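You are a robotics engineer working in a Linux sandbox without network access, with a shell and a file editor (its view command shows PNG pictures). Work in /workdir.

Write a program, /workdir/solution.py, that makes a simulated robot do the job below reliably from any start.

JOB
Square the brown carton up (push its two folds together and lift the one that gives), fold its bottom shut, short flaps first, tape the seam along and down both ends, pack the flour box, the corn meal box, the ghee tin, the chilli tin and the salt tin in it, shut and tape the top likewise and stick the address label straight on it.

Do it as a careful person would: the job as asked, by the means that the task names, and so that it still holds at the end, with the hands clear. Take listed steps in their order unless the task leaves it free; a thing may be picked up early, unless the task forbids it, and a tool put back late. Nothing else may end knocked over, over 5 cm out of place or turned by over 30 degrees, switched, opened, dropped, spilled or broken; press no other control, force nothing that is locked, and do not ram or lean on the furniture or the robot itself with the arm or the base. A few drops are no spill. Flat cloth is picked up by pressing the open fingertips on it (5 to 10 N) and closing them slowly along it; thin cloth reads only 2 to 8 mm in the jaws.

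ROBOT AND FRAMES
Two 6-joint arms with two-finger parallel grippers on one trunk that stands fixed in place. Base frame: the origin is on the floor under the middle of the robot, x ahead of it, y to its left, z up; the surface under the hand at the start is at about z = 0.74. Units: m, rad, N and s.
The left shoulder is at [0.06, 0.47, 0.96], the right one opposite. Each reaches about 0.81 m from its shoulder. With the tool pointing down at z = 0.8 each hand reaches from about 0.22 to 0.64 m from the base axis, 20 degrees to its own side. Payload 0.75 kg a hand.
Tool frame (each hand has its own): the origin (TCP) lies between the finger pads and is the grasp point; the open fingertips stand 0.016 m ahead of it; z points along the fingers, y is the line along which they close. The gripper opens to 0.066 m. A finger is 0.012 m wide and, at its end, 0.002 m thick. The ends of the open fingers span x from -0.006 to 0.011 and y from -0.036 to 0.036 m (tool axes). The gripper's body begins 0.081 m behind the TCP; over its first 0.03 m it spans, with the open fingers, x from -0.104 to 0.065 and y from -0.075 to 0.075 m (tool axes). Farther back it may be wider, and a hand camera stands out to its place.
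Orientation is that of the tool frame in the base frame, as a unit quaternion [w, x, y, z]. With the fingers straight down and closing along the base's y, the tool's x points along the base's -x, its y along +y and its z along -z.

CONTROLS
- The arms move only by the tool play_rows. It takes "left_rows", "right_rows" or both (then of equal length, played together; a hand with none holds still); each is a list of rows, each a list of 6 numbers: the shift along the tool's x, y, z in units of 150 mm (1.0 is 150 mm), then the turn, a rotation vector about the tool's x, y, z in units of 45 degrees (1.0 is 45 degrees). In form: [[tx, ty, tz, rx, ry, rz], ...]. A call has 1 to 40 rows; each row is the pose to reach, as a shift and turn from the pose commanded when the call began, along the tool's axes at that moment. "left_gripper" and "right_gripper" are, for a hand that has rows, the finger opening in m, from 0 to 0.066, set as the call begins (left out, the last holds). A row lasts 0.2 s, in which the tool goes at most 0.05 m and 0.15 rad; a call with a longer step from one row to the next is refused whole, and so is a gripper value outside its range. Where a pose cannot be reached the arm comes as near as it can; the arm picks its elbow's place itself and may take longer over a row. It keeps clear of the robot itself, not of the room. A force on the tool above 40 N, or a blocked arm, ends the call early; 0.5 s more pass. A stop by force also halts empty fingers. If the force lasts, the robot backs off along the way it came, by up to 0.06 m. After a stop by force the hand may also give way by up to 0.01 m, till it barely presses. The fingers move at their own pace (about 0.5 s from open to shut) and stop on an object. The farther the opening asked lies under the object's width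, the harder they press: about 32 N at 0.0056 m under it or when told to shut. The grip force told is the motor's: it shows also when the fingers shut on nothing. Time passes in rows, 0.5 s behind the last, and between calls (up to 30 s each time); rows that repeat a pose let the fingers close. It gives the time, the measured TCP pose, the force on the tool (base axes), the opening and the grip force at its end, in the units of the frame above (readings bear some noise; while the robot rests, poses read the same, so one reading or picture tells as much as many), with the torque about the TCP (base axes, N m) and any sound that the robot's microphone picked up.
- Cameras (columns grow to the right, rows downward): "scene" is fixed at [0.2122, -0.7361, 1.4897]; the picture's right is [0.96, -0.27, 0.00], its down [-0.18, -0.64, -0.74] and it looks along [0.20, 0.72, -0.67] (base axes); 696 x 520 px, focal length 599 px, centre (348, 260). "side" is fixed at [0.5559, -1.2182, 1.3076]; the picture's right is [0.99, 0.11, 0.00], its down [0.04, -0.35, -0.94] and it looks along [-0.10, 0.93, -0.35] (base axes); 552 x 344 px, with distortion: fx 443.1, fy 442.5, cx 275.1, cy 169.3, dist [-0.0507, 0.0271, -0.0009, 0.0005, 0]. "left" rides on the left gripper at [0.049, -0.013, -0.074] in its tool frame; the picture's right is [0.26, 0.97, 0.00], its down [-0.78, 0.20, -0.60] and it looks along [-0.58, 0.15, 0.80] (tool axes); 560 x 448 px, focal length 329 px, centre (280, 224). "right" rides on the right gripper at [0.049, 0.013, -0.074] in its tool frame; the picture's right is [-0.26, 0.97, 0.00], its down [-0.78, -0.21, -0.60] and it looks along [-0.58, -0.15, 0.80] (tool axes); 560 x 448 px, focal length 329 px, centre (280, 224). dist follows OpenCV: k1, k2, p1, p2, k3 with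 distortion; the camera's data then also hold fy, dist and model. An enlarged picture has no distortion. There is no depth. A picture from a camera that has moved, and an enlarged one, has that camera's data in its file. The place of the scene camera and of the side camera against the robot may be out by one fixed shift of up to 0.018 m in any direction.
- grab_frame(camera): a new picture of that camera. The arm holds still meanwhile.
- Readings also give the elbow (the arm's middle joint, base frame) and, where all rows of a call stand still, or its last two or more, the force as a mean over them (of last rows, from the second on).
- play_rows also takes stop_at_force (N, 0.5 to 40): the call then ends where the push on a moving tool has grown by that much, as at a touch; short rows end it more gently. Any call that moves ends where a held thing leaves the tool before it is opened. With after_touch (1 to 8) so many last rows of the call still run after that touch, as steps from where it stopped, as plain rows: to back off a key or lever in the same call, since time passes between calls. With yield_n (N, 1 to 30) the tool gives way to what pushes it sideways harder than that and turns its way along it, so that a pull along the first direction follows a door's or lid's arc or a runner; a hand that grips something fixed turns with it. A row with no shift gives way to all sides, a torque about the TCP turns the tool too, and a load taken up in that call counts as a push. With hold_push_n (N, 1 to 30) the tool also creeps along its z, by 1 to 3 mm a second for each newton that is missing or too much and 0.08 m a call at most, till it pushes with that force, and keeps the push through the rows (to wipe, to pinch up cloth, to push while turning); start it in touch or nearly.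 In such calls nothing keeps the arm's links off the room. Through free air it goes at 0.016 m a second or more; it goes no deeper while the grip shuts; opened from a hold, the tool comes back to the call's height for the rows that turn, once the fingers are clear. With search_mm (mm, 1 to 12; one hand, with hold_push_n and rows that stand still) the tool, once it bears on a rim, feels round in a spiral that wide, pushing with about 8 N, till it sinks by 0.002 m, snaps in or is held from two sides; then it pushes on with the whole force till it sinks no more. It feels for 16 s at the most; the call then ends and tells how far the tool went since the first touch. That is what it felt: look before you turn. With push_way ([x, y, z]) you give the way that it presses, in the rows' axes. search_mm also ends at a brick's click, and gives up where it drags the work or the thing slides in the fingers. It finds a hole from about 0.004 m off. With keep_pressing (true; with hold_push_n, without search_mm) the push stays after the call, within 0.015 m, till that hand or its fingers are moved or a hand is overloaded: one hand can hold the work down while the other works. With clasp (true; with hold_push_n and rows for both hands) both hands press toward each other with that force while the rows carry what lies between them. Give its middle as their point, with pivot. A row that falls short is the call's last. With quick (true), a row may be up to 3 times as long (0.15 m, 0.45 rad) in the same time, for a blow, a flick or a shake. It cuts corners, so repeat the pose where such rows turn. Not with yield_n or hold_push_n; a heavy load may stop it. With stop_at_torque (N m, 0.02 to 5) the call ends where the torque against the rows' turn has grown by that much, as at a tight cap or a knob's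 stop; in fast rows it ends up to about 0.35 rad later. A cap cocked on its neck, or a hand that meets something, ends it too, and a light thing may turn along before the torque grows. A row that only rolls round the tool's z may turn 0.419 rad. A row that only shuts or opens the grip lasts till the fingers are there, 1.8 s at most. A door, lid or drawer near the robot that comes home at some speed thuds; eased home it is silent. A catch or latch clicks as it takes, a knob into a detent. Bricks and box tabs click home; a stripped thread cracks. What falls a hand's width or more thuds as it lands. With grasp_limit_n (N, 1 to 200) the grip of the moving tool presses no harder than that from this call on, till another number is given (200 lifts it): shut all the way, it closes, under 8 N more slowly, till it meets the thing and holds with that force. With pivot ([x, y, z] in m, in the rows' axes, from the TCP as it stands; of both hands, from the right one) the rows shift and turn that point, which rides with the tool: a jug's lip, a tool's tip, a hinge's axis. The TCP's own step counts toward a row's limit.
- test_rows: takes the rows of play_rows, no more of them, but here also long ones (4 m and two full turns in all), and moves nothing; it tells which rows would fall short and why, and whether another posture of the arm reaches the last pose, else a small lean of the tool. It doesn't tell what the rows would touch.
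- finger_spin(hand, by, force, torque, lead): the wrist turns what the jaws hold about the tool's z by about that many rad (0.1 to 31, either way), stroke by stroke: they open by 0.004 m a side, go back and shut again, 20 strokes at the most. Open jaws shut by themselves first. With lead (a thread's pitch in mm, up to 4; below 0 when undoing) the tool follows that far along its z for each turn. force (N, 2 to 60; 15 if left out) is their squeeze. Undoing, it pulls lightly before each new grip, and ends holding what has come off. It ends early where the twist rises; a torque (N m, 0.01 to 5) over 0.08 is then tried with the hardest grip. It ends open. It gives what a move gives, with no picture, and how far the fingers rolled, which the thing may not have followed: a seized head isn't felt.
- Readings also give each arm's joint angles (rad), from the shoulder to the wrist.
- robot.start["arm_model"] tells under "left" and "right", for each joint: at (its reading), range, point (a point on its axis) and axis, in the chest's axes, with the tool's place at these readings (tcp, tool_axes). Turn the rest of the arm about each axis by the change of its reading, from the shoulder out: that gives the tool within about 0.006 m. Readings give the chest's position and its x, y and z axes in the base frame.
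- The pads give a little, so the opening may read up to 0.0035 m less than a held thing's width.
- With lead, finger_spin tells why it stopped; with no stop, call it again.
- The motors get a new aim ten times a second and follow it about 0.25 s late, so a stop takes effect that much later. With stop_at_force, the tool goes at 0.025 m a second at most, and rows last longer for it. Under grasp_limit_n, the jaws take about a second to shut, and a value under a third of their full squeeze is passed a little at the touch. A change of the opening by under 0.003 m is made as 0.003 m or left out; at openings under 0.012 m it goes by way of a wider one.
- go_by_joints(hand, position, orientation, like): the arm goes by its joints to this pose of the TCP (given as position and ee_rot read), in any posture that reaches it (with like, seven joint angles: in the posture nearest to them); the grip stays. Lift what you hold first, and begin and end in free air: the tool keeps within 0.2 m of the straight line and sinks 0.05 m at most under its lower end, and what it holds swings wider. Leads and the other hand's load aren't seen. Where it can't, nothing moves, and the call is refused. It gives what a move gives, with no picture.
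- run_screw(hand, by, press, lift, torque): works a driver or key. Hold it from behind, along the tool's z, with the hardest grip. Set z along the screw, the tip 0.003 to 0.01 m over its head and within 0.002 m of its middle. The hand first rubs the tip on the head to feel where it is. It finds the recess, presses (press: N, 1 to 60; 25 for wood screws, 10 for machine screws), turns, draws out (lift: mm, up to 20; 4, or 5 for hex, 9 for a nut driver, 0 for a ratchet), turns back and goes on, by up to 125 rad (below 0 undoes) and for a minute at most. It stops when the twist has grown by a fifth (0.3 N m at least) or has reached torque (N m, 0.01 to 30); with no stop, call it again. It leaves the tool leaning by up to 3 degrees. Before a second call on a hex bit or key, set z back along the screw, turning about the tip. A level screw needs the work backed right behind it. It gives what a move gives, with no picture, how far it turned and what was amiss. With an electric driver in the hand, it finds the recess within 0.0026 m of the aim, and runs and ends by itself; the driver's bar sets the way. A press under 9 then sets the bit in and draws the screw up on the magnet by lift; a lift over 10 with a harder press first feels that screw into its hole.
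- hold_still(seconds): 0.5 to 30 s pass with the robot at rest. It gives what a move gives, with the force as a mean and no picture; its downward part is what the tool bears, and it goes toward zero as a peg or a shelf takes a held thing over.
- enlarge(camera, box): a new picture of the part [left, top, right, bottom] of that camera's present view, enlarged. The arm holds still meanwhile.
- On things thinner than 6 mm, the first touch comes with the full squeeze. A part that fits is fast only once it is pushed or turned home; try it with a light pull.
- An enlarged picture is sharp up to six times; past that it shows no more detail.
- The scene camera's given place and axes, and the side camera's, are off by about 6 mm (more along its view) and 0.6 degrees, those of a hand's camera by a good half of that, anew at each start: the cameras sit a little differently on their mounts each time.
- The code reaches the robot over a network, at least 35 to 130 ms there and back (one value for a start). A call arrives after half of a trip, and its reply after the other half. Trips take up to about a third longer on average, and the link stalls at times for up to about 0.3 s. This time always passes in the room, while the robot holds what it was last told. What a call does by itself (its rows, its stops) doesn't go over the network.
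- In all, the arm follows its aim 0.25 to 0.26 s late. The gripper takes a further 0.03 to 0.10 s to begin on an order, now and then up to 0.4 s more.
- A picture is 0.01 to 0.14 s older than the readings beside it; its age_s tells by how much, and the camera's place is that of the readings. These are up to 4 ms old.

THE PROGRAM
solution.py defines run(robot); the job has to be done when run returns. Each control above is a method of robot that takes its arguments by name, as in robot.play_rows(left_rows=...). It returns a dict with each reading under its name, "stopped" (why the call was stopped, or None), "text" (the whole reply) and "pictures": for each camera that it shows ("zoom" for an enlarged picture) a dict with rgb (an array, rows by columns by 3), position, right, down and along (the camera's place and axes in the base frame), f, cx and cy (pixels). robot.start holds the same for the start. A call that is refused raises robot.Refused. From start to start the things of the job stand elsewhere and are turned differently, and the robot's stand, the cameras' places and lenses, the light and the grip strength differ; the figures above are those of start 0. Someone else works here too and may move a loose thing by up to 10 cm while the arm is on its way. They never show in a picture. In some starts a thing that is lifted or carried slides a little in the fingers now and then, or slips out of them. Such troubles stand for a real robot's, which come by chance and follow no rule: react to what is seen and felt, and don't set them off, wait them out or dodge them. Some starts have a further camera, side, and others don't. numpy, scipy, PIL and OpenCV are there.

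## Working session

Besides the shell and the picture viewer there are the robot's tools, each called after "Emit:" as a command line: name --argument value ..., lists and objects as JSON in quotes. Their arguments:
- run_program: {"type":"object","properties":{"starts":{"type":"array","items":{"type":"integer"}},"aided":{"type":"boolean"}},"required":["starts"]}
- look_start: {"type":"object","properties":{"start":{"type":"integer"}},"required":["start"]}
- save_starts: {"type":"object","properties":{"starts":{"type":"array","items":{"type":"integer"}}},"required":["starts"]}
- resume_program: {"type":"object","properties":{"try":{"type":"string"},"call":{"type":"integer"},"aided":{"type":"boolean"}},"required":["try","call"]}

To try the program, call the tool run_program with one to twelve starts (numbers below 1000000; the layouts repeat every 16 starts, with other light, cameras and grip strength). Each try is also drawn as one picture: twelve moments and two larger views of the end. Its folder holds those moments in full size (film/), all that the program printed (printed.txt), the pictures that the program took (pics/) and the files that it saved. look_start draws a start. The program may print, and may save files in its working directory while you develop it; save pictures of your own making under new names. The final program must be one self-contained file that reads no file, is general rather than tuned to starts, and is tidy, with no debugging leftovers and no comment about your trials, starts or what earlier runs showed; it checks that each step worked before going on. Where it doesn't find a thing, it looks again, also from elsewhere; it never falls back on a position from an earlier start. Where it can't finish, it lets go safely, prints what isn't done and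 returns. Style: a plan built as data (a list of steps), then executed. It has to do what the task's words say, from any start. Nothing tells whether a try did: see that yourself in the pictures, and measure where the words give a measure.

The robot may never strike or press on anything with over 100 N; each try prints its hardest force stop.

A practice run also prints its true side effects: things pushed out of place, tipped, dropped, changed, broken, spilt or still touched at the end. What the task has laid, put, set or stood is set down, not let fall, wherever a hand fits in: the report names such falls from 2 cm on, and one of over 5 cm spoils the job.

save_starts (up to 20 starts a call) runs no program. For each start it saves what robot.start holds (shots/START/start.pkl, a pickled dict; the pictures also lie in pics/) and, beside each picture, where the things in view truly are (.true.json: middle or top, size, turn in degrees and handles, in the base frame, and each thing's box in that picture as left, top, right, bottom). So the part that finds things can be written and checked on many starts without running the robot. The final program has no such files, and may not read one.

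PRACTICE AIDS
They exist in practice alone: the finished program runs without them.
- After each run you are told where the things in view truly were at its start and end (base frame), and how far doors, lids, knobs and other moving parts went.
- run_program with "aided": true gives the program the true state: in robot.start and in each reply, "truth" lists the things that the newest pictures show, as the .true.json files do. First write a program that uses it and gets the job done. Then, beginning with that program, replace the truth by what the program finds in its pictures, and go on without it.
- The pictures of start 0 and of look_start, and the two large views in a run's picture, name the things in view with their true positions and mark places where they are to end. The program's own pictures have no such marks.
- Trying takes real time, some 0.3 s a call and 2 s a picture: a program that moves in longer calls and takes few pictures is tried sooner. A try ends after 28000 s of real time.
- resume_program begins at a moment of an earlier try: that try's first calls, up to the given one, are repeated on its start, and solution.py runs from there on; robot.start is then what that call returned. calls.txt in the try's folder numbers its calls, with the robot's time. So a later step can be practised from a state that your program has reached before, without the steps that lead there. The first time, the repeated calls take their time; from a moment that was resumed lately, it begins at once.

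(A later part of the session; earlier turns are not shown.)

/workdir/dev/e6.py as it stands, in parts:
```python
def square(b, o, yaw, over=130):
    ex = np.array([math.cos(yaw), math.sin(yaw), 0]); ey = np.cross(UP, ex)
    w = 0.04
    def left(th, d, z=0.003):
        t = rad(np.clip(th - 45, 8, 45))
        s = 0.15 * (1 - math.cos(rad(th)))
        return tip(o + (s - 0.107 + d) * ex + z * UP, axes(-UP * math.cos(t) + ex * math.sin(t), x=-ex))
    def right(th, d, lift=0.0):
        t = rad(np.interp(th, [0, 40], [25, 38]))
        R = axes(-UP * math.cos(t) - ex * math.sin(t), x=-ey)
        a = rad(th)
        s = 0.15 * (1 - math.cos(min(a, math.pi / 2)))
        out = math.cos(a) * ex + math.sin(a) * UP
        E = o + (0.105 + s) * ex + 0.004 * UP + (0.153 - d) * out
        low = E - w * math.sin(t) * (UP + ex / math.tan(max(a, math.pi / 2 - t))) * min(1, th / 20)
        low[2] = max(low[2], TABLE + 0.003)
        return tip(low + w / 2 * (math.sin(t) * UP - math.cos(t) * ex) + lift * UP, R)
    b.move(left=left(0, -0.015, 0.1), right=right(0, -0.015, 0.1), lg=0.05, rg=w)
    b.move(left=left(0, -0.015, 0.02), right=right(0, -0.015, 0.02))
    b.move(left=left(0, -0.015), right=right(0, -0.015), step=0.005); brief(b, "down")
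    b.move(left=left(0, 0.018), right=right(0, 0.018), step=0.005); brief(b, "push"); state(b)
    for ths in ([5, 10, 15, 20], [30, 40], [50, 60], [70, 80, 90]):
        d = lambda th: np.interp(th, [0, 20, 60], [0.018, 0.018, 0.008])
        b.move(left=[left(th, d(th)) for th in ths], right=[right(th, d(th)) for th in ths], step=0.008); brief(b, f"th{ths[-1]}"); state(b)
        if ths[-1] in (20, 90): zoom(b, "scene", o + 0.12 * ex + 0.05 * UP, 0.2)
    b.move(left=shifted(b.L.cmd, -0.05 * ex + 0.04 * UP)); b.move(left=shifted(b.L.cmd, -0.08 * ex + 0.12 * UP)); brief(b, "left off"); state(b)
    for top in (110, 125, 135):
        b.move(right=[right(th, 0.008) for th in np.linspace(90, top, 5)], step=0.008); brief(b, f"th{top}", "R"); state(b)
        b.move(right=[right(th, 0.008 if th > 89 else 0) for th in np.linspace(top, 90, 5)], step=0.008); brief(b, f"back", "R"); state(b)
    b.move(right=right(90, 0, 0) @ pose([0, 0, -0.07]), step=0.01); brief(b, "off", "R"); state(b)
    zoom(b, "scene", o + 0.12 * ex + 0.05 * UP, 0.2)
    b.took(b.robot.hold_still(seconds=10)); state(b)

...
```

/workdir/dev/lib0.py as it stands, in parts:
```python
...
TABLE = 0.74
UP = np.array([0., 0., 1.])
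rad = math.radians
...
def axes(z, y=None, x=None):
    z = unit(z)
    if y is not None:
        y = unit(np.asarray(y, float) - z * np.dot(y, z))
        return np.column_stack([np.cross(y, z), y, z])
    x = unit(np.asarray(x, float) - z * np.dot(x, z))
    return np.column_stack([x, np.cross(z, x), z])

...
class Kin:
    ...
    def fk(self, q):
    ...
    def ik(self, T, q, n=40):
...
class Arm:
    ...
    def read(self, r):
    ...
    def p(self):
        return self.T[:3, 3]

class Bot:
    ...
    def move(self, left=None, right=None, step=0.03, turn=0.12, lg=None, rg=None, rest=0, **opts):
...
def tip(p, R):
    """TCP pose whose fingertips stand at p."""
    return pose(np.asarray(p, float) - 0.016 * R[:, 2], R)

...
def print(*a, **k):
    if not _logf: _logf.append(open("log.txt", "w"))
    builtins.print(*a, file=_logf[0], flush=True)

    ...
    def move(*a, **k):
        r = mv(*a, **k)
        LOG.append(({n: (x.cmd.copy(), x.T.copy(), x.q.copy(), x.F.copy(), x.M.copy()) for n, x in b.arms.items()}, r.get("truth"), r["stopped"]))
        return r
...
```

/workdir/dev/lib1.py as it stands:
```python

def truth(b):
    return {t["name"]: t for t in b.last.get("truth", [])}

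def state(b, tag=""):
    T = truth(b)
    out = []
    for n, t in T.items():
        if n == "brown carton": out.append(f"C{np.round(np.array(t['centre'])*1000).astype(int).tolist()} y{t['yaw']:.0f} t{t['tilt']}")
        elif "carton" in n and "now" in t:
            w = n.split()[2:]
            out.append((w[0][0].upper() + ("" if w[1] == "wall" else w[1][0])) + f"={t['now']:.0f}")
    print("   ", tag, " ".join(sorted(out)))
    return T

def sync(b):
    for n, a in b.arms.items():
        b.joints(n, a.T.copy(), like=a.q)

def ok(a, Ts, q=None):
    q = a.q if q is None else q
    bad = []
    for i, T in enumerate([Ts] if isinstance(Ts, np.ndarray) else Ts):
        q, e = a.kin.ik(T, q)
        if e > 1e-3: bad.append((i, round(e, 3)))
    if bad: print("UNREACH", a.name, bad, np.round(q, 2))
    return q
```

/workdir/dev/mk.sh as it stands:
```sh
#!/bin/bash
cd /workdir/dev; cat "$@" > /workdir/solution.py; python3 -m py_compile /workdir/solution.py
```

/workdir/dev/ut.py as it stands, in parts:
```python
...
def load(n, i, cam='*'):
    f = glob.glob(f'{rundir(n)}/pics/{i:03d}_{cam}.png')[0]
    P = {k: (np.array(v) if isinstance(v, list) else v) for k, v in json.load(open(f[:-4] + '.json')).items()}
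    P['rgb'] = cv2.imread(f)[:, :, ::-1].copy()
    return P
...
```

```bash
cd /workdir; dev/lg; python3 dev/mont.py l -c 3 -s 0.8
```

```text
down L p=[436 301 759] e=[-2 1 0] F=[-2 1 8] g=49.6 R p=[436 -88 764] e=[-2 -2 -3] F=[2 1 4] g=40.0 
push L p=[443 293 759] e=[5 26 0] F=[-12 15 17] g=49.0 R p=[442 -64 763] e=[ 4 -11 -4] F=[-12 -13 10] g=40.3 
     B=178 Bt=0 C[438, 180, 742] y-90 t0 L=2 Lb=0 Lt=0 R=2 Rb=-0 Rt=-0
th20 L p=[444 292 759] e=[6 34 0] F=[-18 20 22] g=48.0 R p=[442 -62 766] e=[ 4 -19 -28] F=[14 5 -8] g=41.2 
     B=178 Bt=0 C[439, 182, 742] y-90 t0 L=2 Lb=0 Lt=0 R=2 Rb=-0 Rt=-0
th40 L p=[445 290 759] e=[0 0 0] F=[3 -2 3] g=49.3 R p=[440 -64 783] e=[0 0 0] F=[-9 -8 2] g=40.0 stopped in row 4 (left hand): the force on the tool passed its limit at 40 N (the readings are from after the stop); the c
  NOTE stops so far 1, the hardest at 40 N
  NOTE stopped in row 4 (left hand) the force on the tool passed its limit at 40 N (the readings are from after the stop); the commanded pose is now the measured one
     B=178 Bt=0 C[440, 178, 749] y-90 t4 L=2 Lb=0 Lt=0 R=2 Rb=-0 Rt=-0
th60 L p=[447 222 761] e=[9 18 2] F=[2 7 6] g=46.5 R p=[448 -62 860] e=[10 -6 -10] F=[11 5 -4] g=40.6 
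  NOTE stops so far 1, the hardest at 40 N
     B=178 Bb=0 Bt=0 C[442, 119, 784] y-89 t23 L=2 Lt=0 R=2 Rb=-0 Rt=-0
th90 L p=[467 193 762] e=[0 0 0] F=[2 0 0] g=48.4 R p=[463 -92 884] e=[0 0 0] F=[0 -1 0] g=40.0 stopped in row 9 (left hand): the force on the tool passed its limit at 40 N (the readings are from after the stop); the com
  NOTE stops so far 2, the hardest at 40 N
  NOTE stopped in row 9 (left hand) the force on the tool passed its limit at 40 N (the readings are from after the stop); the commanded pose is now the measured one
     B=178 Bb=0 Bt=0 C[456, 82, 792] y-90 t27 L=2 Lt=0 R=2 Rb=-0 Rt=-0
left off L p=[464 322 916] e=[-3 -1 -6] F=[0 -1 -6] g=48.0 R p=[463 -92 884] e=[0 0 0] F=[-2 -2 0] g=40.0 
  NOTE stops so far 2, the hardest at 40 N
     B=178 Bb=0 Bt=0 C[456, 82, 790] y-89 t27 Ft=0 R=2 Rb=-0 Rt=-0
th110 R p=[437 -34 882] e=[-1 -1 1] F=[-11 -10 1] g=40.0 
  NOTE stops so far 2, the hardest at 40 N
     B=178 Bb=0 Bt=0 C[456, 141, 788] y-96 t27 L=2 R=2 Rb=-0 Rt=-0
back R p=[439 -71 881] e=[1 2 -9] F=[13 10 -6] g=40.0 
  NOTE stops so far 2, the hardest at 40 N
     B=178 Bb=0 Bt=0 C[457, 137, 781] y-95 t22 L=2 R=2 Rb=-0 Rt=-0
th125 R p=[437 -8 864] e=[-1 -1 1] F=[-10 -11 1] g=40.0 
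  NOTE stops so far 2, the hardest at 40 N
     B=178 Bb=0 Bt=0 C[460, 205, 776] y-96 t19 L=2 Lb=0 R=2 Rb=-0 Rt=-0
back R p=[438 -71 883] e=[0 2 -7] F=[12 9 -5] g=40.0 
  NOTE stops so far 2, the hardest at 40 N
     B=178 Bt=0 C[461, 201, 742] y-95 t0 L=2 Lb=0 R=2 Rb=-0 Rt=0
th135 R p=[437 3 850] e=[-1 -2 3] F=[-11 -10 3] g=40.0 
  NOTE stops so far 2, the hardest at 40 N
     B=178 Bb=0 Bt=0 C[461, 201, 742] y-95 t0 L=2 Lb=0 R=2 Rb=-0 Rt=0
back R p=[439 -71 881] e=[1 2 -8] F=[13 10 -4] g=40.0 
  NOTE stops so far 2, the hardest at 40 N
     B=178 Bt=0 C[461, 201, 742] y-95 t0 L=2 Lb=0 R=2 Rb=-0 Rt=0
off R p=[439 -113 947] e=[1 3 -6] F=[13 9 -3] g=40.0 
  NOTE stops so far 2, the hardest at 40 N
     C[461, 201, 742] y-95 t0 Fb=0 Ft=-0 L=2 Lb=0 Lt=0 R=2 Rt=0
     C[461, 201, 742] y-95 t0 Fb=0 Ft=-0 L=2 Lb=0 Lt=0 R=2 Rt=0
/workdir/runs/011_start8 3 (416, 1671, 3)
```

View /tmp/m.png

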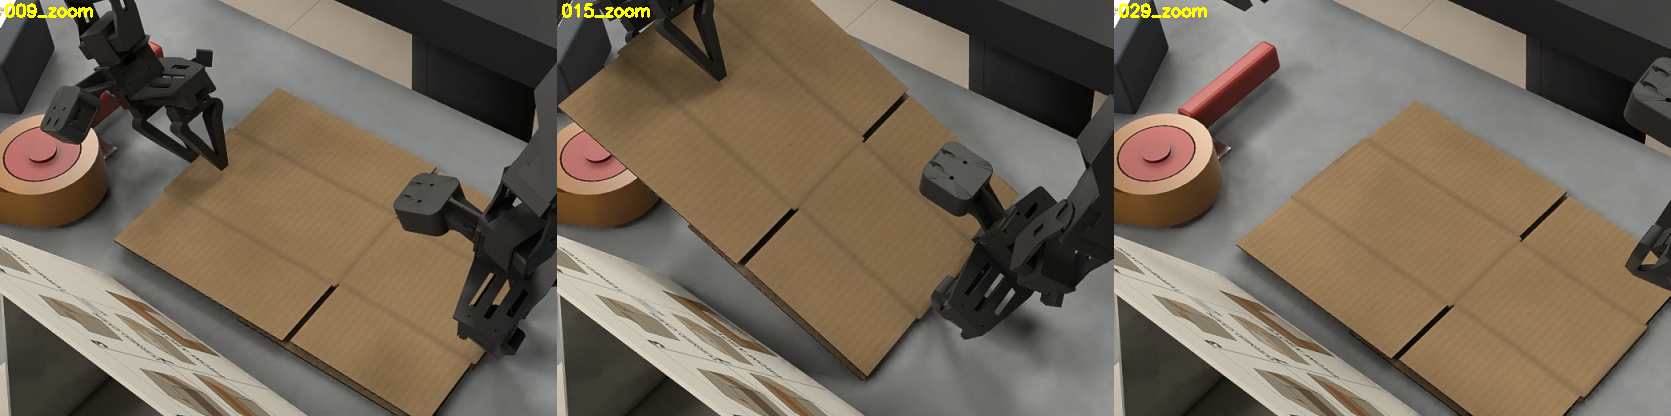

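```bash
cd /workdir; for r in 005 006 007; do echo == $r; ls runs/${r}_start8; (cat runs/${r}_start8/log.txt 2>/dev/null || cat runs/${r}_start8/printed.txt) | cut -c1-200 | head -24; done
```

```text
== 005
calls.txt
film
film.png
pics
printed.txt
solution.py
mv t=3.4 l p=[0.4332 0.3045 0.8557] err=[-4.8 -0.4  0.2] rot=[0.2 0.7 0.1] F=[-9.7  3.1  2.1] gap=0.04 gf=0.0 q=[ 0.3   0.32  1.88  0.3   0.9  -1.45]
mv t=3.4 r p=[ 0.4393 -0.1034  0.8607] err=[1.3 2.2 6.1] rot=[ 0.9 -0.6 -0.2] F=[-3.3 -2.1  2.1] gap=0.04 gf=0.0 q=[ 0.64  0.55  1.52  0.46  0.85 -1.2 ]
    Bw=178 C [0.438, 0.176, 0.742] yaw -90.0 tilt 0 G [0.506, -0.183, 0.769] yaw -1.0 tilt 0 h [0.412, -0.199, 0.769] lbf=0 ltf=0 lw=2 rbf=-0 rtf=-0 rw=2
mv t=4.8 l p=[0.4405 0.3045 0.7813] err=[ 2.5 -0.4  5.8] rot=[-0.2 -0.3 -0.1] F=[ 3.3 -0.8  3.7] gap=0.04 gf=0.0 q=[ 0.3   0.49  1.91  0.37  0.7  -1.56]
mv t=4.8 r p=[ 0.4395 -0.1022  0.7816] err=[1.5 3.4 7. ] rot=[ 0.9 -0.4  0.1] F=[3.5 1.2 3.6] gap=0.04 gf=0.2 q=[ 0.64  0.7   1.55  0.56  0.69 -1.33]
mv t=6.2 l p=[0.4402 0.3044 0.7614] err=[ 2.2 -0.5  3.9] rot=[-0.2 -0.1  0. ] F=[-1.3 -0.6  3.8] gap=0.04 gf=0.1 q=[ 0.3   0.54  1.91  0.39  0.65 -1.58]
mv t=6.2 r p=[ 0.4382 -0.1021  0.7646] err=[0.2 3.5 6. ] rot=[ 0.8 -0.2 -0.1] F=[-1.3 -1.3  4. ] gap=0.04 gf=0.2 q=[ 0.64  0.74  1.55  0.58  0.66 -1.35]
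    Bw=178 C [0.438, 0.176, 0.742] yaw -90.0 tilt 0 G [0.506, -0.183, 0.769] yaw -1.0 tilt 0 h [0.412, -0.199, 0.769] lbf=0 ltf=0 lw=2 rbf=-0 rtf=-0 rw=2
mv t=7.8 l p=[0.4394 0.3011 0.7603] err=[1.4 8.2 2.8] rot=[-0.1  0.3  1.3] F=[-13.2   6.2   9.2] gap=0.0394 gf=0.0 q=[ 0.31  0.55  1.9   0.39  0.65 -1.55]
mv t=7.8 r p=[ 0.4359 -0.0925  0.7618] err=[-2.1  1.1  3.2] rot=[ 0.7 -0.1 -0.1] F=[-10.8  -9.    3.9] gap=0.04 gf=0.0 q=[ 0.66  0.75  1.52  0.57  0.66 -1.32]
    Bw=178 C [0.438, 0.176, 0.742] yaw -90.0 tilt 0 G [0.506, -0.183, 0.769] yaw -1.0 tilt 0 h [0.412, -0.199, 0.769] lbf=0 ltf=0 lw=2 rbf=-0 rtf=-0 rw=2
mv t=8.8 l p=[0.4409 0.2993 0.7602] err=[ 2.9 10.4  2.7] rot=[-0.   0.3  1.4] F=[-9.9  8.   8.7] gap=0.0397 gf=0.0 q=[ 0.31  0.55  1.9   0.39  0.65 -1.54]
mv t=8.8 r p=[ 0.4365 -0.0899  0.7617] err=[-1.5 -0.3  3.1] rot=[ 0.7 -0.  -0.3] F=[-10.8  -8.7   3.3] gap=0.04 gf=0.1 q=[ 0.67  0.76  1.51  0.56  0.67 -1.31]
    Bw=178 C [0.439, 0.177, 0.742] yaw -90.0 tilt 0 G [0.506, -0.183, 0.769] yaw -1.0 tilt 0 h [0.412, -0.199, 0.769] lbf=0 ltf=0 lw=2 rbf=-0 rtf=-0 rw=2
mv t=9.8 l p=[0.4419 0.2967 0.7602] err=[ 3.9 11.8  2.7] rot=[0.1 0.2 1.8] F=[-9.3  7.6  9.5] gap=0.0397 gf=0.1 q=[ 0.32  0.55  1.89  0.38  0.65 -1.52]
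mv t=9.8 r p=[ 0.437  -0.086   0.7611] err=[-1.  -0.4  2.5] rot=[ 0.6  0.  -0.1] F=[-11.   -9.2   3.3] gap=0.04 gf=0.0 q=[ 0.67  0.77  1.5   0.55  0.67 -1.3 ]
    Bw=178 C [0.44, 0.18, 0.742] yaw -91.0 tilt 0 G [0.506, -0.183, 0.769] yaw -1.0 tilt 0 h [0.412, -0.199, 0.769] lbf=0 ltf=0 lw=2 rbf=-0 rtf=-0 rw=2
mv t=10.8 l p=[0.4427 0.2945 0.7601] err=[ 4.7 13.6  2.6] rot=[0.1 0.1 1.9] F=[-11.8   8.8   9.5] gap=0.0394 gf=0.2 q=[ 0.32  0.56  1.88  0.38  0.65 -1.52]
mv t=10.8 r p=[ 0.4378 -0.0837  0.7608] err=[-0.2 -2.1  2.2] rot=[ 0.4  0.  -0. ] F=[-11.3 -10.6   4.4] gap=0.04 gf=0.1 q=[ 0.68  0.77  1.48  0.55  0.68 -1.29]
    Bw=178 C [0.441, 0.182, 0.742] yaw -91.0 tilt 0 G [0.506, -0.183, 0.769] yaw -1.0 tilt 0 h [0.412, -0.199, 0.769] lbf=0 ltf=0 lw=2 rbf=-0 rtf=-0 rw=2
mv t=12.2 l p=[0.4429 0.294  0.7602] err=[ 4.9 13.1  2.7] rot=[0.1 0.1 1.9] F=[-10.8   9.1   9.6] gap=0.0397 gf=0.0 q=[ 0.32  0.56  1.88  0.38  0.65 -1.51]
mv t=12.2 r p=[ 0.4335 -0.0842  0.7605] err=[ -4.5  -3.2 -11.2] rot=[-0.3  1.1 -0.2] F=[-1.6 -1.8 -6.5] gap=0.04 gf=0.1 q=[ 0.68  0.78  1.48  0.53  0.7  -1.26]
    Bw=178 C [0.441, 0.182, 0.742] yaw -91.0 tilt 0 G [0.506, -0.183, 0.769] yaw -1.0 tilt 0 h [0.412, -0.199, 0.769] lbf=0 ltf=0 lw=2 rbf=-0 rtf=-0 rw=2
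mv t=13.4 l p=[0.4431 0.2932 0.7602] err=[ 5.1 12.3  2.7] rot=[0.1 0.1 1.8] F=[-7.9  8.4  7.8] gap=0.0397 gf=0.1 q=[ 0.33  0.56  1.88  0.38  0.65 -1.51]
== 006
calls.pkl
calls.txt
film
film.png
log.txt
pics
printed.txt
solution.py
0.020 L p=[441 294 760] e=[3 10 1] F=[-10 7 8] g=39.7 R p=[437 -86 761] e=[-1 0 3] F=[-11 -9 4] g=40.0 
    Bw=178 C [0.441, 0.18, 0.742] yaw -92.0 tilt 0 G [0.506, -0.183, 0.769] yaw -1.0 tilt 0 h [0.412, -0.199, 0.769] lbf=0 ltf=0 lw=2 rbf=-0 rtf=-0 rw=2
0.028 L p=[442 293 760] e=[4 16 1] F=[-13 11 10] g=39.4 R p=[440 -85 758] e=[2 -7 1] F=[-13 -14 6] g=39.7 
    Bw=178 C [0.439, 0.182, 0.743] yaw -90.0 tilt 1 G [0.506, -0.183, 0.769] yaw -1.0 tilt 0 h [0.412, -0.199, 0.769] lbf=0 ltf=0 lw=2 rbf=-0 rtf=-0 rw=2
0.036 L p=[442 292 760] e=[4 23 2] F=[-17 16 15] g=38.4 R p=[446 -84 758] e=[ 8 -15 1] F=[-14 -19 7] g=40.3 
    Bw=178 C [0.439, 0.182, 0.743] yaw -90.0 tilt 1 G [0.506, -0.183, 0.769] yaw -1.0 tilt 0 h [0.412, -0.199, 0.769] lbf=0 ltf=0 lw=2 rbf=-0 rtf=-0 rw=2
0.044 L p=[445 292 760] e=[7 31 1] F=[-18 19 17] g=38.1 R p=[453 -85 758] e=[15 -24 0] F=[-16 -24 10] g=40.3 
    Bw=178 C [0.443, 0.181, 0.743] yaw -89.0 tilt 1 G [0.506, -0.183, 0.769] yaw -1.0 tilt 0 h [0.412, -0.199, 0.769] lbf=0 ltf=0 lw=2 rbf=-0 rtf=-0 rw=2
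0.052 L p=[448 291 760] e=[10 38 1] F=[-19 24 19] g=38.1 R p=[459 -85 758] e=[21 -32 0] F=[-17 -27 11] g=40.3 
    Bw=178 C [0.447, 0.181, 0.743] yaw -88.0 tilt 1 G [0.506, -0.183, 0.769] yaw -1.0 tilt 0 h [0.412, -0.199, 0.769] lbf=0 ltf=0 lw=2 rbf=-0 rtf=-0 rw=2
a5 L p=[451 291 760] e=[13 38 1] F=[-12 21 14] g=39.1 R p=[459 -86 758] e=[21 -33 -12] F=[-1 -14 -2] g=39.7 
    Bw=178 C [0.448, 0.18, 0.743] yaw -89.0 tilt 1 G [0.506, -0.183, 0.769] yaw -1.0 tilt 0 h [0.412, -0.199, 0.769] lbf=0 ltf=0 lw=2 rbf=-0 rtf=-0 rw=2
a10 L p=[451 291 760] e=[13 38 1] F=[-12 21 15] g=38.7 R p=[456 -86 761] e=[18 -35 -23] F=[ 1 -11 -9] g=39.7 
    Bw=178 C [0.449, 0.18, 0.743] yaw -90.0 tilt 0 G [0.506, -0.183, 0.769] yaw -1.0 tilt 0 h [0.412, -0.199, 0.769] lbf=0 ltf=0 lw=2 rbf=-0 rtf=-0 rw=2
a20 L p=[451 291 760] e=[13 38 1] F=[-12 20 14] g=38.7 R p=[461 -83 787] e=[23 -39 -22] F=[ 0 -14 -8] g=39.7 
    Bw=168 C [0.45, 0.18, 0.742] yaw -89.0 tilt 0 G [0.506, -0.183, 0.769] yaw -1.0 tilt 0 h [0.412, -0.199, 0.769] lbf=0 ltf=0 lw=12 rbf=-0 rtf=-0 rw=12
a30 L p=[451 291 760] e=[13 38 1] F=[-11 19 13] g=38.7 R p=[466 -75 815] e=[28 -41 -18] F=[-1 -17 -4] g=40.0 
    Bw=156 C [0.452, 0.179, 0.742] yaw -88.0 tilt 0 G [0.506, -0.183, 0.769] yaw -1.0 tilt 0 h [0.412, -0.199, 0.769] lbf=0 ltf=0 lw=24 rbf=-0 rtf=-0 rw=24
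a45 L p=[451 290 760] e=[13 37 1] F=[-10 20 15] g=38.7 R p=[471 -44 863] e=[33 -34 -1] F=[-3 -15 6] g=39.7 
    Bw=134 C [0.454, 0.178, 0.742] yaw -87.0 tilt 0 ftf=0 lbf=0 ltf=0 lw=46 rbf=-0 rtf=-0 rw=46
a60 L p=[452 290 760] e=[14 37 2] F=[-15 21 12] g=38.7 R p=[473 -20 883] e=[35 -42 -5] F=[-18 -33 0] g=40.0 
    Bw=122 C [0.456, 0.177, 0.743] yaw -86.0 tilt 0 ftf=0 lbf=0 ltf=0 lw=58 rbf=-0 rtf=-0 rw=58
== 007
calls.pkl
calls.txt
film
film.png
log.txt
pics
printed.txt
solution.py
0.040 L p=[443 293 760] e=[5 28 1] F=[-22 20 22] g=37.5 R p=[448 -84 758] e=[10 -18 1] F=[-14 -20 8] g=40.3 
    Bw=178 C [0.439, 0.182, 0.744] yaw -89.0 tilt 1 lbf=0 ltf=0 lw=2 rbf=-0 rtf=-0 rw=2
 L p=[446 293 760] e=[8 28 1] F=[-12 17 14] g=39.1 R p=[458 -58 841] e=[20 -28 -13] F=[ 0 -10 -2] g=39.7 
    Btf=-0 Bw=145 C [0.444, 0.181, 0.742] yaw -89.0 tilt 0 lbf=-0 ltf=-0 lw=35 rbf=-0 rtf=-0 rw=35
 L p=[454 305 764] e=[16 18 7] F=[2 9 15] g=40.0 R p=[455 -54 844] e=[17 -24 -11] F=[ 0 -11 -1] g=40.0 
    Btf=-0 Bw=142 C [0.445, 0.183, 0.746] yaw -90.0 tilt 2 lbf=-0 ltf=-0 lw=38 rbf=-0 rtf=-0 rw=38
a55 L p=[453 304 765] e=[15 16 7] F=[1 7 14] g=40.0 R p=[447 -29 872] e=[ 9 -12 -9] F=[-5 -8 -3] g=40.0 
    Btf=-0 Bw=126 C [0.443, 0.18, 0.746] yaw -90.0 tilt 3 lbf=-0 ltf=-0 lw=54 rbf=-0 rtf=-0 rw=54
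a70 L p=[443 290 762] e=[5 3 4] F=[-1 2 10] g=40.0 R p=[442 12 901] e=[5 -6 2] F=[-15 -18 -1] g=40.0 
    Btf=-0 Bw=103 C [0.435, 0.167, 0.746] yaw -90.0 tilt 2 lbf=-0 ltf=-0 lw=77 rbf=-0 rtf=-0 rw=77
a80 L p=[443 289 762] e=[5 2 4] F=[0 1 9] g=40.0 R p=[443 38 908] e=[5 -6 2] F=[-17 -21 -2] g=40.0 
    Btf=-0 Bw=93 C [0.434, 0.166, 0.747] yaw -90.0 tilt 2 lbf=-0 ltf=-0 lw=87 rbf=-0 rtf=-0 rw=87
a90 L p=[444 290 762] e=[6 3 5] F=[0 3 10] g=40.0 R p=[458 49 908] e=[20 -21 0] F=[-7 -15 1] g=40.0 
  NOTE right hand out of reach, approached as far as the arm can row 5 (row 5: the arm is stretched; short by 0.003 m and 0.0 rad)
    Btf=-0 Bw=88 C [0.432, 0.166, 0.747] yaw -91.0 tilt 2 lbf=-0 ltf=-0 lw=92 rbf=-0 rtf=-0 rw=92
 L p=[442 289 761] e=[4 2 4] F=[0 0 9] g=40.0 R p=[436 -84 929] e=[-2 -3 -8] F=[15 11 0] g=40.0 
    Btf=-0 Bw=144 C [0.427, 0.161, 0.742] yaw -93.0 tilt 0 fbf=0 ftf=0 lbf=0 ltf=-0 lw=36 rw=36
    Btf=-0 Bw=144 C [0.427, 0.161, 0.742] yaw -93.0 tilt 0 fbf=0 ftf=0 lbf=0 ltf=-0 lw=36 rw=36
    Btf=-0 Bw=144 C [0.427, 0.161, 0.742] yaw -93.0 tilt 0 fbf=0 ftf=0 lbf=0 ltf=-0 lw=36 rw=36
    Btf=-0 Bw=144 C [0.427, 0.161, 0.742] yaw -93.0 tilt 0 fbf=0 ftf=0 lbf=0 ltf=-0 lw=36 rw=36
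```

```bash
cd /workdir/dev; sed -i 's/    w = 0.04/    w = 0.066/; s/np.clip(th - 45, 8, 45)/np.clip(th - 45, 15, 45)/; s/\[0, 40\], \[25, 38\]/[20, 60], [22, 35]/; s/min(1, th \/ 20)/np.interp(th, [15, 50], [0, 1])/' e6.py
sed -i 's/for ths in (\[5, 10, 15, 20\], \[30, 40\]/for ths in ([5, 10], [15, 20], [30, 40]/; s/    s = 0.15 \* (1 - math.cos(rad(th)))/    s = 0.15 * (1 - math.cos(rad(th)))/' e6.py
sed -i 's/        if ths\[-1\] in (20, 90)/        if ths[-1] == 40 and truth(b)["brown carton left wall"]["now"] < 10: return\n        if ths[-1] in (20, 90)/' e6.py
./mk.sh lib0.py lib1.py e6.py
```

```text
(no output)
```

Emit:
run_program --starts '[8]' --aided true

```text
start 8: the program ran to its end; ended at 14 s after 10 calls; force stops 1, the hardest at 40 N; side effects: kit carton right is still touched; kit carton left is still touched; picture: runs/012_start8/film.png
truly, at the start (base frame, m): brown carton middle [0.438, 0.176, 0.742], turned -90.0 degrees; flour box middle [0.456, 0.448, 0.761], turned -35.0 degrees; brown carton inside top [0.394, 0.176, 0.818], turned -90.0 degrees; corn meal box middle [0.575, 0.519, 0.761], turned 24.0 degrees; ghee tin middle [0.298, 0.356, 0.761], turned -72.0 degrees; chilli tin middle [0.446, 0.635, 0.758], turned -171.0 degrees; salt tin middle [0.28, 0.47, 0.758], turned 159.0 degrees; address label middle [0.438, -0.37, 0.815], turned -64.0 degrees; brown carton back bottom flap middle [0.35, 0.026, 0.751], turned to 0.0 degrees (shut 90.0, open 0.0); brown carton right bottom flap middle [0.354, -0.004, 0.744], turned to -0.0 degrees (shut 90.0, open 0.0); brown carton front bottom flap middle [0.349, 0.176, 0.742], turned to 0.0 degrees (shut 90.0, open 0.0); brown carton back wall middle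 [0.439, 0.026, 0.751], turned to 178.0 degrees (shut 90.0, open 0.0); brown carton left bottom flap middle [0.353, 0.206, 0.748], turned to 0.0 degrees (shut 90.0, open 0.0); brown carton right wall middle [0.439, -0.004, 0.744], turned to 2.0 degrees (shut 90.0, open 0.0); brown carton left wall middle [0.438, 0.206, 0.748], turned to 2.0 degrees (shut 90.0, open 0.0); brown carton back top flap middle [0.527, 0.026, 0.751], turned to 0.0 degrees (shut 90.0, open 0.0)
truly, at the end (base frame, m): brown carton middle [0.443, 0.177, 0.751], turned -91.0 degrees; flour box middle [0.456, 0.448, 0.761], turned -35.0 degrees; brown carton inside top [0.399, 0.185, 0.827], turned -91.0 degrees; corn meal box middle [0.575, 0.519, 0.761], turned 24.0 degrees; ghee tin middle [0.298, 0.356, 0.761], turned -72.0 degrees; chilli tin middle [0.446, 0.635, 0.758], turned -171.0 degrees; salt tin middle [0.28, 0.47, 0.758], turned 159.0 degrees; address label middle [0.438, -0.37, 0.815], turned -64.0 degrees; brown carton right wall middle [0.44, -0.002, 0.769], turned to 2.0 degrees (shut 90.0, open 0.0); brown carton left wall middle [0.444, 0.208, 0.755], turned to 2.0 degrees (shut 90.0, open 0.0); brown carton back wall middle [0.441, 0.029, 0.773], turned to 178.0 degrees (shut 90.0, open 0.0); brown carton right bottom flap middle [0.355, 0.0, 0.769], turned to -0.0 degrees (shut 90.0, open 0.0); brown carton right top flap middle [0.525, -0.003, 0.769], turned to -0.0 degrees (shut 90.0, open 0.0); brown carton left top flap middle [0.529, 0.207, 0.755], turned to 0.0 degrees (shut 90.0, open 0.0); brown carton left bottom flap middle [0.359, 0.209, 0.755], turned to 0.0 degrees (shut 90.0, open 0.0); brown carton back bottom flap middle [0.352, 0.03, 0.773], turned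 to 0.0 degrees (shut 90.0, open 0.0)
truly, parts that move: brown carton back bottom flap turns from 90 (shut) to 0 (open) degrees: 0 at the start, 0 to 0 on the way, 0 at the end; brown carton right bottom flap turns from 90 (shut) to 0 (open) degrees: -0 at the start, -0 to -0 on the way, -0 at the end; brown carton front bottom flap turns from 90 (shut) to 0 (open) degrees: 0 at the start, 0 to 0 on the way, 0 at the end; brown carton back wall turns from 90 (shut) to 0 (open) degrees: 178 at the start, 178 to 178 on the way, 178 at the end; brown carton left bottom flap turns from 90 (shut) to 0 (open) degrees: 0 at the start, 0 to 0 on the way, 0 at the end; brown carton right wall turns from 90 (shut) to 0 (open) degrees: 2 at the start, 2 to 2 on the way, 2 at the end; brown carton left wall turns from 90 (shut) to 0 (open) degrees: 2 at the start, 2 to 2 on the way, 2 at the end; brown carton back top flap turns from 90 (shut) to 0 (open) degrees: 0 at the start, 0 to 0 on the way, 0 at the end
```

```bash
cd /workdir; dev/lg; python3 dev/mont.py l -c 3 -s 0.8
```

```text
down L p=[436 303 760] e=[-2 1 2] F=[-5 2 14] g=49.0 R p=[436 -74 768] e=[-2 -1 -4] F=[3 2 4] g=66.0 
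push L p=[443 296 760] e=[5 27 2] F=[-19 18 24] g=48.0 R p=[445 -55 767] e=[ 7 -16 -4] F=[-10 -13 8] g=66.0 
     B=178 Bb=0 Bt=0 C[438, 176, 742] y-90 t0 L=2 Lt=0 R=2 Rb=-0 Rt=-0
th10 L p=[444 295 760] e=[6 28 2] F=[-17 17 23] g=48.0 R p=[432 -49 767] e=[-6 -9 -27] F=[4 3 -8] g=66.0 
     B=178 Bb=0 C[439, 182, 742] y-92 t0 L=2 Lb=0 Lt=0 R=2 Rb=-0 Rt=-0
th20 L p=[446 293 760] e=[8 33 2] F=[-18 18 21] g=47.7 R p=[432 -50 785] e=[-6 -11 -28] F=[ 0 -2 -10] g=66.0 
     B=178 Bb=0 C[440, 180, 747] y-92 t3 L=2 Lb=0 Lt=0 R=2 Rb=-0 Rt=-0
th40 L p=[448 291 761] e=[0 0 0] F=[6 -2 -1] g=49.9 R p=[439 -53 801] e=[0 0 0] F=[-13 -11 2] g=66.0 stopped in row 3 (left hand): the force on the tool passed its limit at 40 N (the readings are from after the stop); th
  NOTE stops so far 1, the hardest at 40 N
  NOTE stopped in row 3 (left hand) the force on the tool passed its limit at 40 N (the readings are from after the stop); the commanded pose is now the measured one
     B=178 Bb=0 C[443, 177, 751] y-91 t5 L=2 Lb=0 Lt=0 R=2 Rb=-0 Rt=-0
/workdir/runs/012_start8 1 (416, 557, 3)
```

View /tmp/m.png

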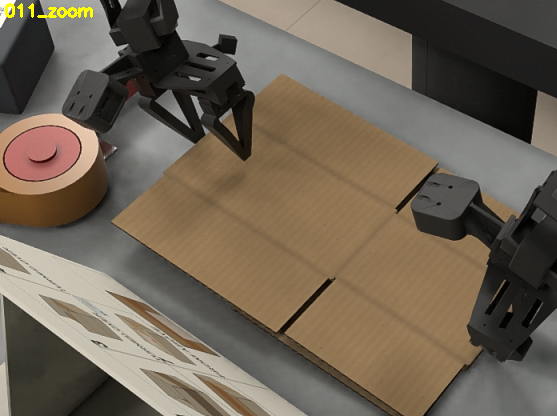

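```bash
cd /workdir/dev; cat > e7.py <<'E'
def trial(b, tl, tr, zl, zr, d):
    c = truth(b)["brown carton"]; o = np.array(c["centre"]); o[2] = TABLE; yaw = rad(c["yaw"])
    ex = np.array([math.cos(yaw), math.sin(yaw), 0]); ey = np.cross(UP, ex)
    RL = axes(-UP * math.cos(rad(tl)) + ex * math.sin(rad(tl)), x=-ex)
    RR = axes(-UP * math.cos(rad(tr)) - ex * math.sin(rad(tr)), x=ex)
    L = lambda d, z=zl: tip(o + (-0.105 - 0.006 + d) * ex + z * UP, RL)
    R = lambda d, z=zr: tip(o + (0.255 + 0.006 - d) * ex + z * UP, RR)
    b.move(left=[L(-0.012, 0.04), L(-0.012)], right=[R(-0.012, 0.04), R(-0.012)], lg=0.05, rg=0.05, step=0.015)
    b.move(left=L(d), right=R(d), step=0.006)
    s = f"tl{tl} tr{tr} zl{zl} zr{zr} d{d} zs={b.L.p[2]-TABLE-0.016*math.cos(rad(tl)):.3f},{b.R.p[2]-TABLE-0.016*math.cos(rad(tr)):.3f} "
    for h in (0.035, 0.055):
        b.move(right=R(d + 0.002, h), step=0.007)
        T = truth(b); w = [T[n]["now"] for n in ("brown carton left wall", "brown carton right wall") if n in T]
        s += f" | h={b.R.p[2]-TABLE-0.016:.3f} th={w[0]} tilt={T['brown carton']['tilt']} F={np.linalg.norm(b.L.F):.0f} {b.last['stopped'] or ''}"
    b.move(left=L(0.005), right=R(0.005), step=0.01)
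    b.move(left=[L(-0.012), L(-0.012, 0.04)], right=[R(-0.012), R(-0.012, 0.04)], step=0.015)
    T = truth(b); w = [T[n]["now"] for n in ("brown carton left wall", "brown carton right wall") if n in T]
    print(s, "rest", w[0], T["brown carton"]["centre"], T["brown carton"]["yaw"])

def main(b):
    sync(b)
    for a in [(14, 24, .003, .003, .016), (14, 10, .003, .003, .016), (32, 10, .003, .003, .016), (32, 24, .003, .003, .016), (32, 35, .003, .003, .016), (24, 17, .003, .003, .016),
              (32, 10, .003, .003, .010), (32, 10, .003, .003, .022), (5, 10, .003, .003, .016), (40, 0, .002, .003, .016)]:
        trial(b, *a)
E
./mk.sh lib0.py lib1.py e7.py
```

```text
(no output)
```

Emit:
run_program --starts '[8]' --aided true

```text
start 8: the program ran to its end; ended at 102 s after 62 calls; force stops 2, the hardest at 40 N; side effects: none; picture: runs/013_start8/film.png
truly, at the start (base frame, m): brown carton middle [0.438, 0.176, 0.742], turned -90.0 degrees; flour box middle [0.456, 0.448, 0.761], turned -35.0 degrees; brown carton inside top [0.394, 0.176, 0.818], turned -90.0 degrees; corn meal box middle [0.575, 0.519, 0.761], turned 24.0 degrees; ghee tin middle [0.298, 0.356, 0.761], turned -72.0 degrees; chilli tin middle [0.446, 0.635, 0.758], turned -171.0 degrees; salt tin middle [0.28, 0.47, 0.758], turned 159.0 degrees; address label middle [0.438, -0.37, 0.815], turned -64.0 degrees; brown carton back bottom flap middle [0.35, 0.026, 0.751], turned to 0.0 degrees (shut 90.0, open 0.0); brown carton right bottom flap middle [0.354, -0.004, 0.744], turned to -0.0 degrees (shut 90.0, open 0.0); brown carton front bottom flap middle [0.349, 0.176, 0.742], turned to 0.0 degrees (shut 90.0, open 0.0); brown carton back wall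 middle [0.439, 0.026, 0.751], turned to 178.0 degrees (shut 90.0, open 0.0); brown carton left bottom flap middle [0.353, 0.206, 0.748], turned to 0.0 degrees (shut 90.0, open 0.0); brown carton right wall middle [0.439, -0.004, 0.744], turned to 2.0 degrees (shut 90.0, open 0.0); brown carton left wall middle [0.438, 0.206, 0.748], turned to 2.0 degrees (shut 90.0, open 0.0); brown carton back top flap middle [0.527, 0.026, 0.751], turned to 0.0 degrees (shut 90.0, open 0.0)
truly, at the end (base frame, m): brown carton middle [0.379, 0.102, 0.742], turned -86.0 degrees; flour box middle [0.456, 0.448, 0.761], turned -35.0 degrees; brown carton inside top [0.334, 0.099, 0.818], turned -86.0 degrees; corn meal box middle [0.575, 0.519, 0.761], turned 24.0 degrees; ghee tin middle [0.298, 0.356, 0.761], turned -72.0 degrees; chilli tin middle [0.446, 0.635, 0.758], turned -171.0 degrees; salt tin middle [0.28, 0.47, 0.758], turned 159.0 degrees; address label middle [0.438, -0.37, 0.815], turned -64.0 degrees; brown carton left wall middle [0.377, 0.132, 0.748], turned to 2.0 degrees (shut 90.0, open 0.0); brown carton right wall middle [0.391, -0.078, 0.744], turned to 2.0 degrees (shut 90.0, open 0.0); brown carton left bottom flap middle [0.292, 0.127, 0.748], turned to 0.1 degrees (shut 90.0, open 0.0); brown carton back wall middle [0.389, -0.047, 0.751], turned to 178.0 degrees (shut 90.0, open 0.0); brown carton right bottom flap middle [0.306, -0.083, 0.744], turned to 0.0 degrees (shut 90.0, open 0.0); brown carton right top flap middle [0.476, -0.072, 0.744], turned to 0.1 degrees (shut 90.0, open 0.0); brown carton left top flap middle [0.461, 0.138, 0.748], turned to 0.0 degrees (shut 90.0, open 0.0); red tape gun middle [0.51, -0.198, 0.769], turned -4.0 degrees
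truly, parts that move: brown carton back bottom flap turns from 90 (shut) to 0 (open) degrees: 0 at the start, 0 to 0.3 on the way, 0.3 at the end; brown carton right bottom flap turns from 90 (shut) to 0 (open) degrees: -0 at the start, -0.1 to 0.1 on the way, 0 at the end; brown carton front bottom flap turns from 90 (shut) to 0 (open) degrees: 0 at the start, 0 to 0 on the way, 0 at the end; brown carton back wall turns from 90 (shut) to 0 (open) degrees: 178 at the start, 178 to 178 on the way, 178 at the end; brown carton left bottom flap turns from 90 (shut) to 0 (open) degrees: 0 at the start, 0 to 0.1 on the way, 0.1 at the end; brown carton right wall turns from 90 (shut) to 0 (open) degrees: 2 at the start, 2 to 2 on the way, 2 at the end; brown carton left wall turns from 90 (shut) to 0 (open) degrees: 2 at the start, 2 to 2 on the way, 2 at the end; brown carton back top flap turns from 90 (shut) to 0 (open) degrees: 0 at the start, 0 to 0.1 on the way, 0.1 at the end
```

```bash
cd /workdir; dev/lg
```

```text
tl14 tr24 zl0.003 zr0.003 d0.016 zs=0.004,0.004  | h=0.010 th=2.0 tilt=0 F=37  | h=0.030 th=2.0 tilt=0 F=36  rest 2.0 [0.441, 0.184, 0.742] -92.0
tl14 tr10 zl0.003 zr0.003 d0.016 zs=0.005,0.002  | h=0.020 th=2.0 tilt=0 F=4  | h=0.040 th=2.0 tilt=0 F=4  rest 2.0 [0.443, 0.185, 0.742] -93.0
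tl32 tr10 zl0.003 zr0.003 d0.016 zs=0.009,0.004  | h=0.021 th=2.0 tilt=0 F=12  | h=0.041 th=2.0 tilt=0 F=13  rest 2.0 [0.441, 0.16, 0.742] -96.0
tl32 tr24 zl0.003 zr0.003 d0.016 zs=0.009,0.006  | h=0.021 th=2.0 tilt=0 F=19  | h=0.041 th=2.0 tilt=0 F=17  rest 2.0 [0.445, 0.157, 0.742] -98.0
tl32 tr35 zl0.003 zr0.003 d0.016 zs=0.009,0.007  | h=0.022 th=2.0 tilt=0 F=12  | h=0.042 th=2.0 tilt=0 F=12  rest 2.0 [0.393, 0.125, 0.742] -90.0
tl24 tr17 zl0.003 zr0.003 d0.016 zs=0.007,0.006  | h=0.022 th=2.0 tilt=2 F=24  | h=0.043 th=2.0 tilt=6 F=23  rest 2.0 [0.401, 0.129, 0.742] -90.0
tl32 tr10 zl0.003 zr0.003 d0.01 zs=0.008,0.007  | h=0.025 th=2.0 tilt=0 F=24  | h=0.044 th=2.0 tilt=0 F=23  rest 2.0 [0.403, 0.133, 0.742] -91.0
tl32 tr10 zl0.003 zr0.003 d0.022 zs=0.009,0.004  | h=0.024 th=2.0 tilt=0 F=13  | h=0.043 th=2.0 tilt=0 F=14  rest 2.0 [0.38, 0.104, 0.742] -86.0
tl5 tr10 zl0.003 zr0.003 d0.016 zs=0.004,0.004  | h=0.025 th=2.0 tilt=0 F=13  | h=0.045 th=2.0 tilt=0 F=12  rest 2.0 [0.377, 0.098, 0.742] -86.0
tl40 tr0 zl0.002 zr0.003 d0.016 zs=0.009,0.005  | h=0.025 th=2.0 tilt=0 F=6  | h=0.044 th=2.0 tilt=0 F=5  rest 2.0 [0.379, 0.102, 0.742] -86.0
```

```bash
cd /workdir/dev; cat > fit4.py <<'E'
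import pickle, glob, sys
src=open('lib0.py').read().split('import builtins')[0]; exec(src)
s=pickle.load(open('../shots/8/start.pkl','rb'))
K={n:Kin(s['arm_model'][n],np.array(s['chest position'])) for n in('left','right')}
for n in K:
    D=[];TT=[]
    for run in ('011','012','013'):
        L=pickle.load(open(glob.glob(f'../runs/{run}*/calls.pkl')[0],'rb'))
        for rec,tr,st in L:
            if st: break
            cmd,T,q,F,M=rec[n]
            Tf,pts,axs=K[n].fk(q)
            qc,e=K[n].ik(cmd,q); qm,e=K[n].ik(T,q)
            J=np.vstack([np.cross(axs,Tf[:3,3]-pts).T,axs.T])
            D.append(qc-qm); TT.append(-J.T@np.r_[F,M])
    D=np.array(D);TT=np.array(TT)
    print(n,len(D))
    for j in range(6):
        A=np.c_[D[:,j],np.ones(len(D))]; c=np.linalg.lstsq(A,TT[:,j],rcond=None)[0]
        print(j,'kp %.1f off %.2f res %.2f  range dq %.3f %.3f tau %.2f %.2f'%(c[0],c[1],np.std(A@c-TT[:,j]),D[:,j].min(),D[:,j].max(),TT[:,j].min(),TT[:,j].max()))
    for d,t in list(zip(D,TT))[:14]: print(np.round(d*1000).astype(int),np.round(t,1))
E
python3 fit4.py
```

```text
left 18
0 kp 65.8 off -0.25 res 0.22  range dq -0.004 0.077 tau -0.50 4.76
1 kp 205.5 off 2.27 res 1.39  range dq -0.030 0.017 tau -2.25 6.36
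2 kp 276.9 off 1.68 res 1.00  range dq -0.027 -0.004 tau -5.43 1.61
3 kp 74.3 off 0.20 res 0.41  range dq -0.009 0.017 tau -0.20 1.67
4 kp 152.9 off -0.90 res 0.98  range dq -0.018 0.009 tau -4.08 0.97
5 kp 14.3 off 0.02 res 0.12  range dq -0.026 0.016 tau -0.39 0.10
[  1   3 -27   3   5  -3] [-0.2 -1.1 -3.8  0.3 -2.2  0.1]
[-1  3 -4  4 -2  0] [-0.4  1.9  1.6 -0.1  0.2  0.1]
[ 0  3 -6  4  0 -2] [-0.1  2.9  0.7  0.1 -0.5  0.1]
[ 56   9 -17  14  -8 -26] [ 3.9  3.6 -3.7  1.2 -2.9 -0.4]
[ 73  11 -22  17 -15  -6] [ 4.8  4.7 -5.3  1.7 -4.1 -0.3]
[ -4  -3 -15   3  -1  -5] [-0.5 -0.4 -2.   0.2 -1.4  0.1]
[-1  1 -4  5 -3 -1] [-0.5  1.7  1.1 -0.2 -0.1  0.1]
[ 1  8 -6  5 -6 -6] [-0.   4.7  0.5  0.  -1.1  0. ]
[ 63  15 -18  11 -10 -26] [ 4.1  5.9 -4.4  1.3 -3.2 -0.4]
[ 66  14 -17  11 -12 -23] [ 4.2  5.7 -4.   1.2 -3.  -0.4]
[ 77  15 -17  15 -14 -21] [ 4.4  4.6 -4.8  1.5 -3.  -0.3]
[ -2   9 -13  -3 -12  -3] [-0.2  4.6 -2.   0.2 -2.5  0. ]
[ 52  16 -25   4 -13 -20] [ 2.9  5.5 -5.4  1.1 -4.  -0.4]
[ 52  16 -24   4 -14 -21] [ 3.2  6.2 -4.8  1.1 -3.7 -0.4]
right 18
0 kp 54.0 off 0.38 res 0.71  range dq -0.004 0.041 tau -0.21 3.49
1 kp 163.3 off 3.59 res 1.56  range dq -0.044 0.010 tau -5.24 6.84
2 kp 250.7 off 1.59 res 1.21  range dq -0.020 0.012 tau -3.40 4.00
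3 kp 23.5 off 0.01 res 0.35  range dq -0.003 0.023 tau -0.44 0.87
4 kp 58.3 off 0.12 res 1.82  range dq -0.017 0.010 tau -3.69 2.62
5 kp 4.2 off 0.01 res 0.08  range dq -0.026 0.005 tau -0.20 0.15
[  1 -26  12   7 -13  -3] [ 1.4  1.1  3.2 -0.   1.7  0.1]
[  1  -9   7   6 -11  -1] [-0.2  2.7  2.4 -0.4  0.5  0.1]
[ 1 -6  1  6 -8 -2] [-0.   2.5  1.7 -0.2  0.1  0.1]
[ 20   3 -18   3   3  -4] [ 0.5  2.1 -3.3  0.5 -2.5 -0.1]
[ 26 -44  -4  23  -3   0] [ 3.5 -2.1  2.3  0.6  2.4  0.2]
[ -1 -28   7   6  -7  -4] [1.4 0.8 3.8 0.  2.3 0.1]
[ 0 -7  4  6 -8 -6] [-0.2  2.7  2.5 -0.3  0.6  0.1]
[-1 -7  2  6 -7 -3] [-0.1  2.7  2.2 -0.2  0.4  0.1]
[ 28   3 -19   7  -2  -7] [ 0.8  1.2 -3.4  0.5 -2.7 -0.1]
[  5 -41 -14  -3   8   5] [ 0.7 -3.4 -0.6  0.2  1.  -0.1]
[  5 -39 -20   3   4   5] [ 0.7 -5.2 -2.9  0.6 -0.1 -0. ]
[  2   6  -5  15 -17 -26] [ 0.5  5.1 -2.   0.4 -2.6 -0. ]
[ 41  10 -14  12  -5 -23] [ 2.8  5.6 -2.7  0.9 -2.5 -0.2]
[  0 -36 -12   1   4  -1] [ 0.1 -4.3 -2.2  0.3  0.1 -0.1]
```

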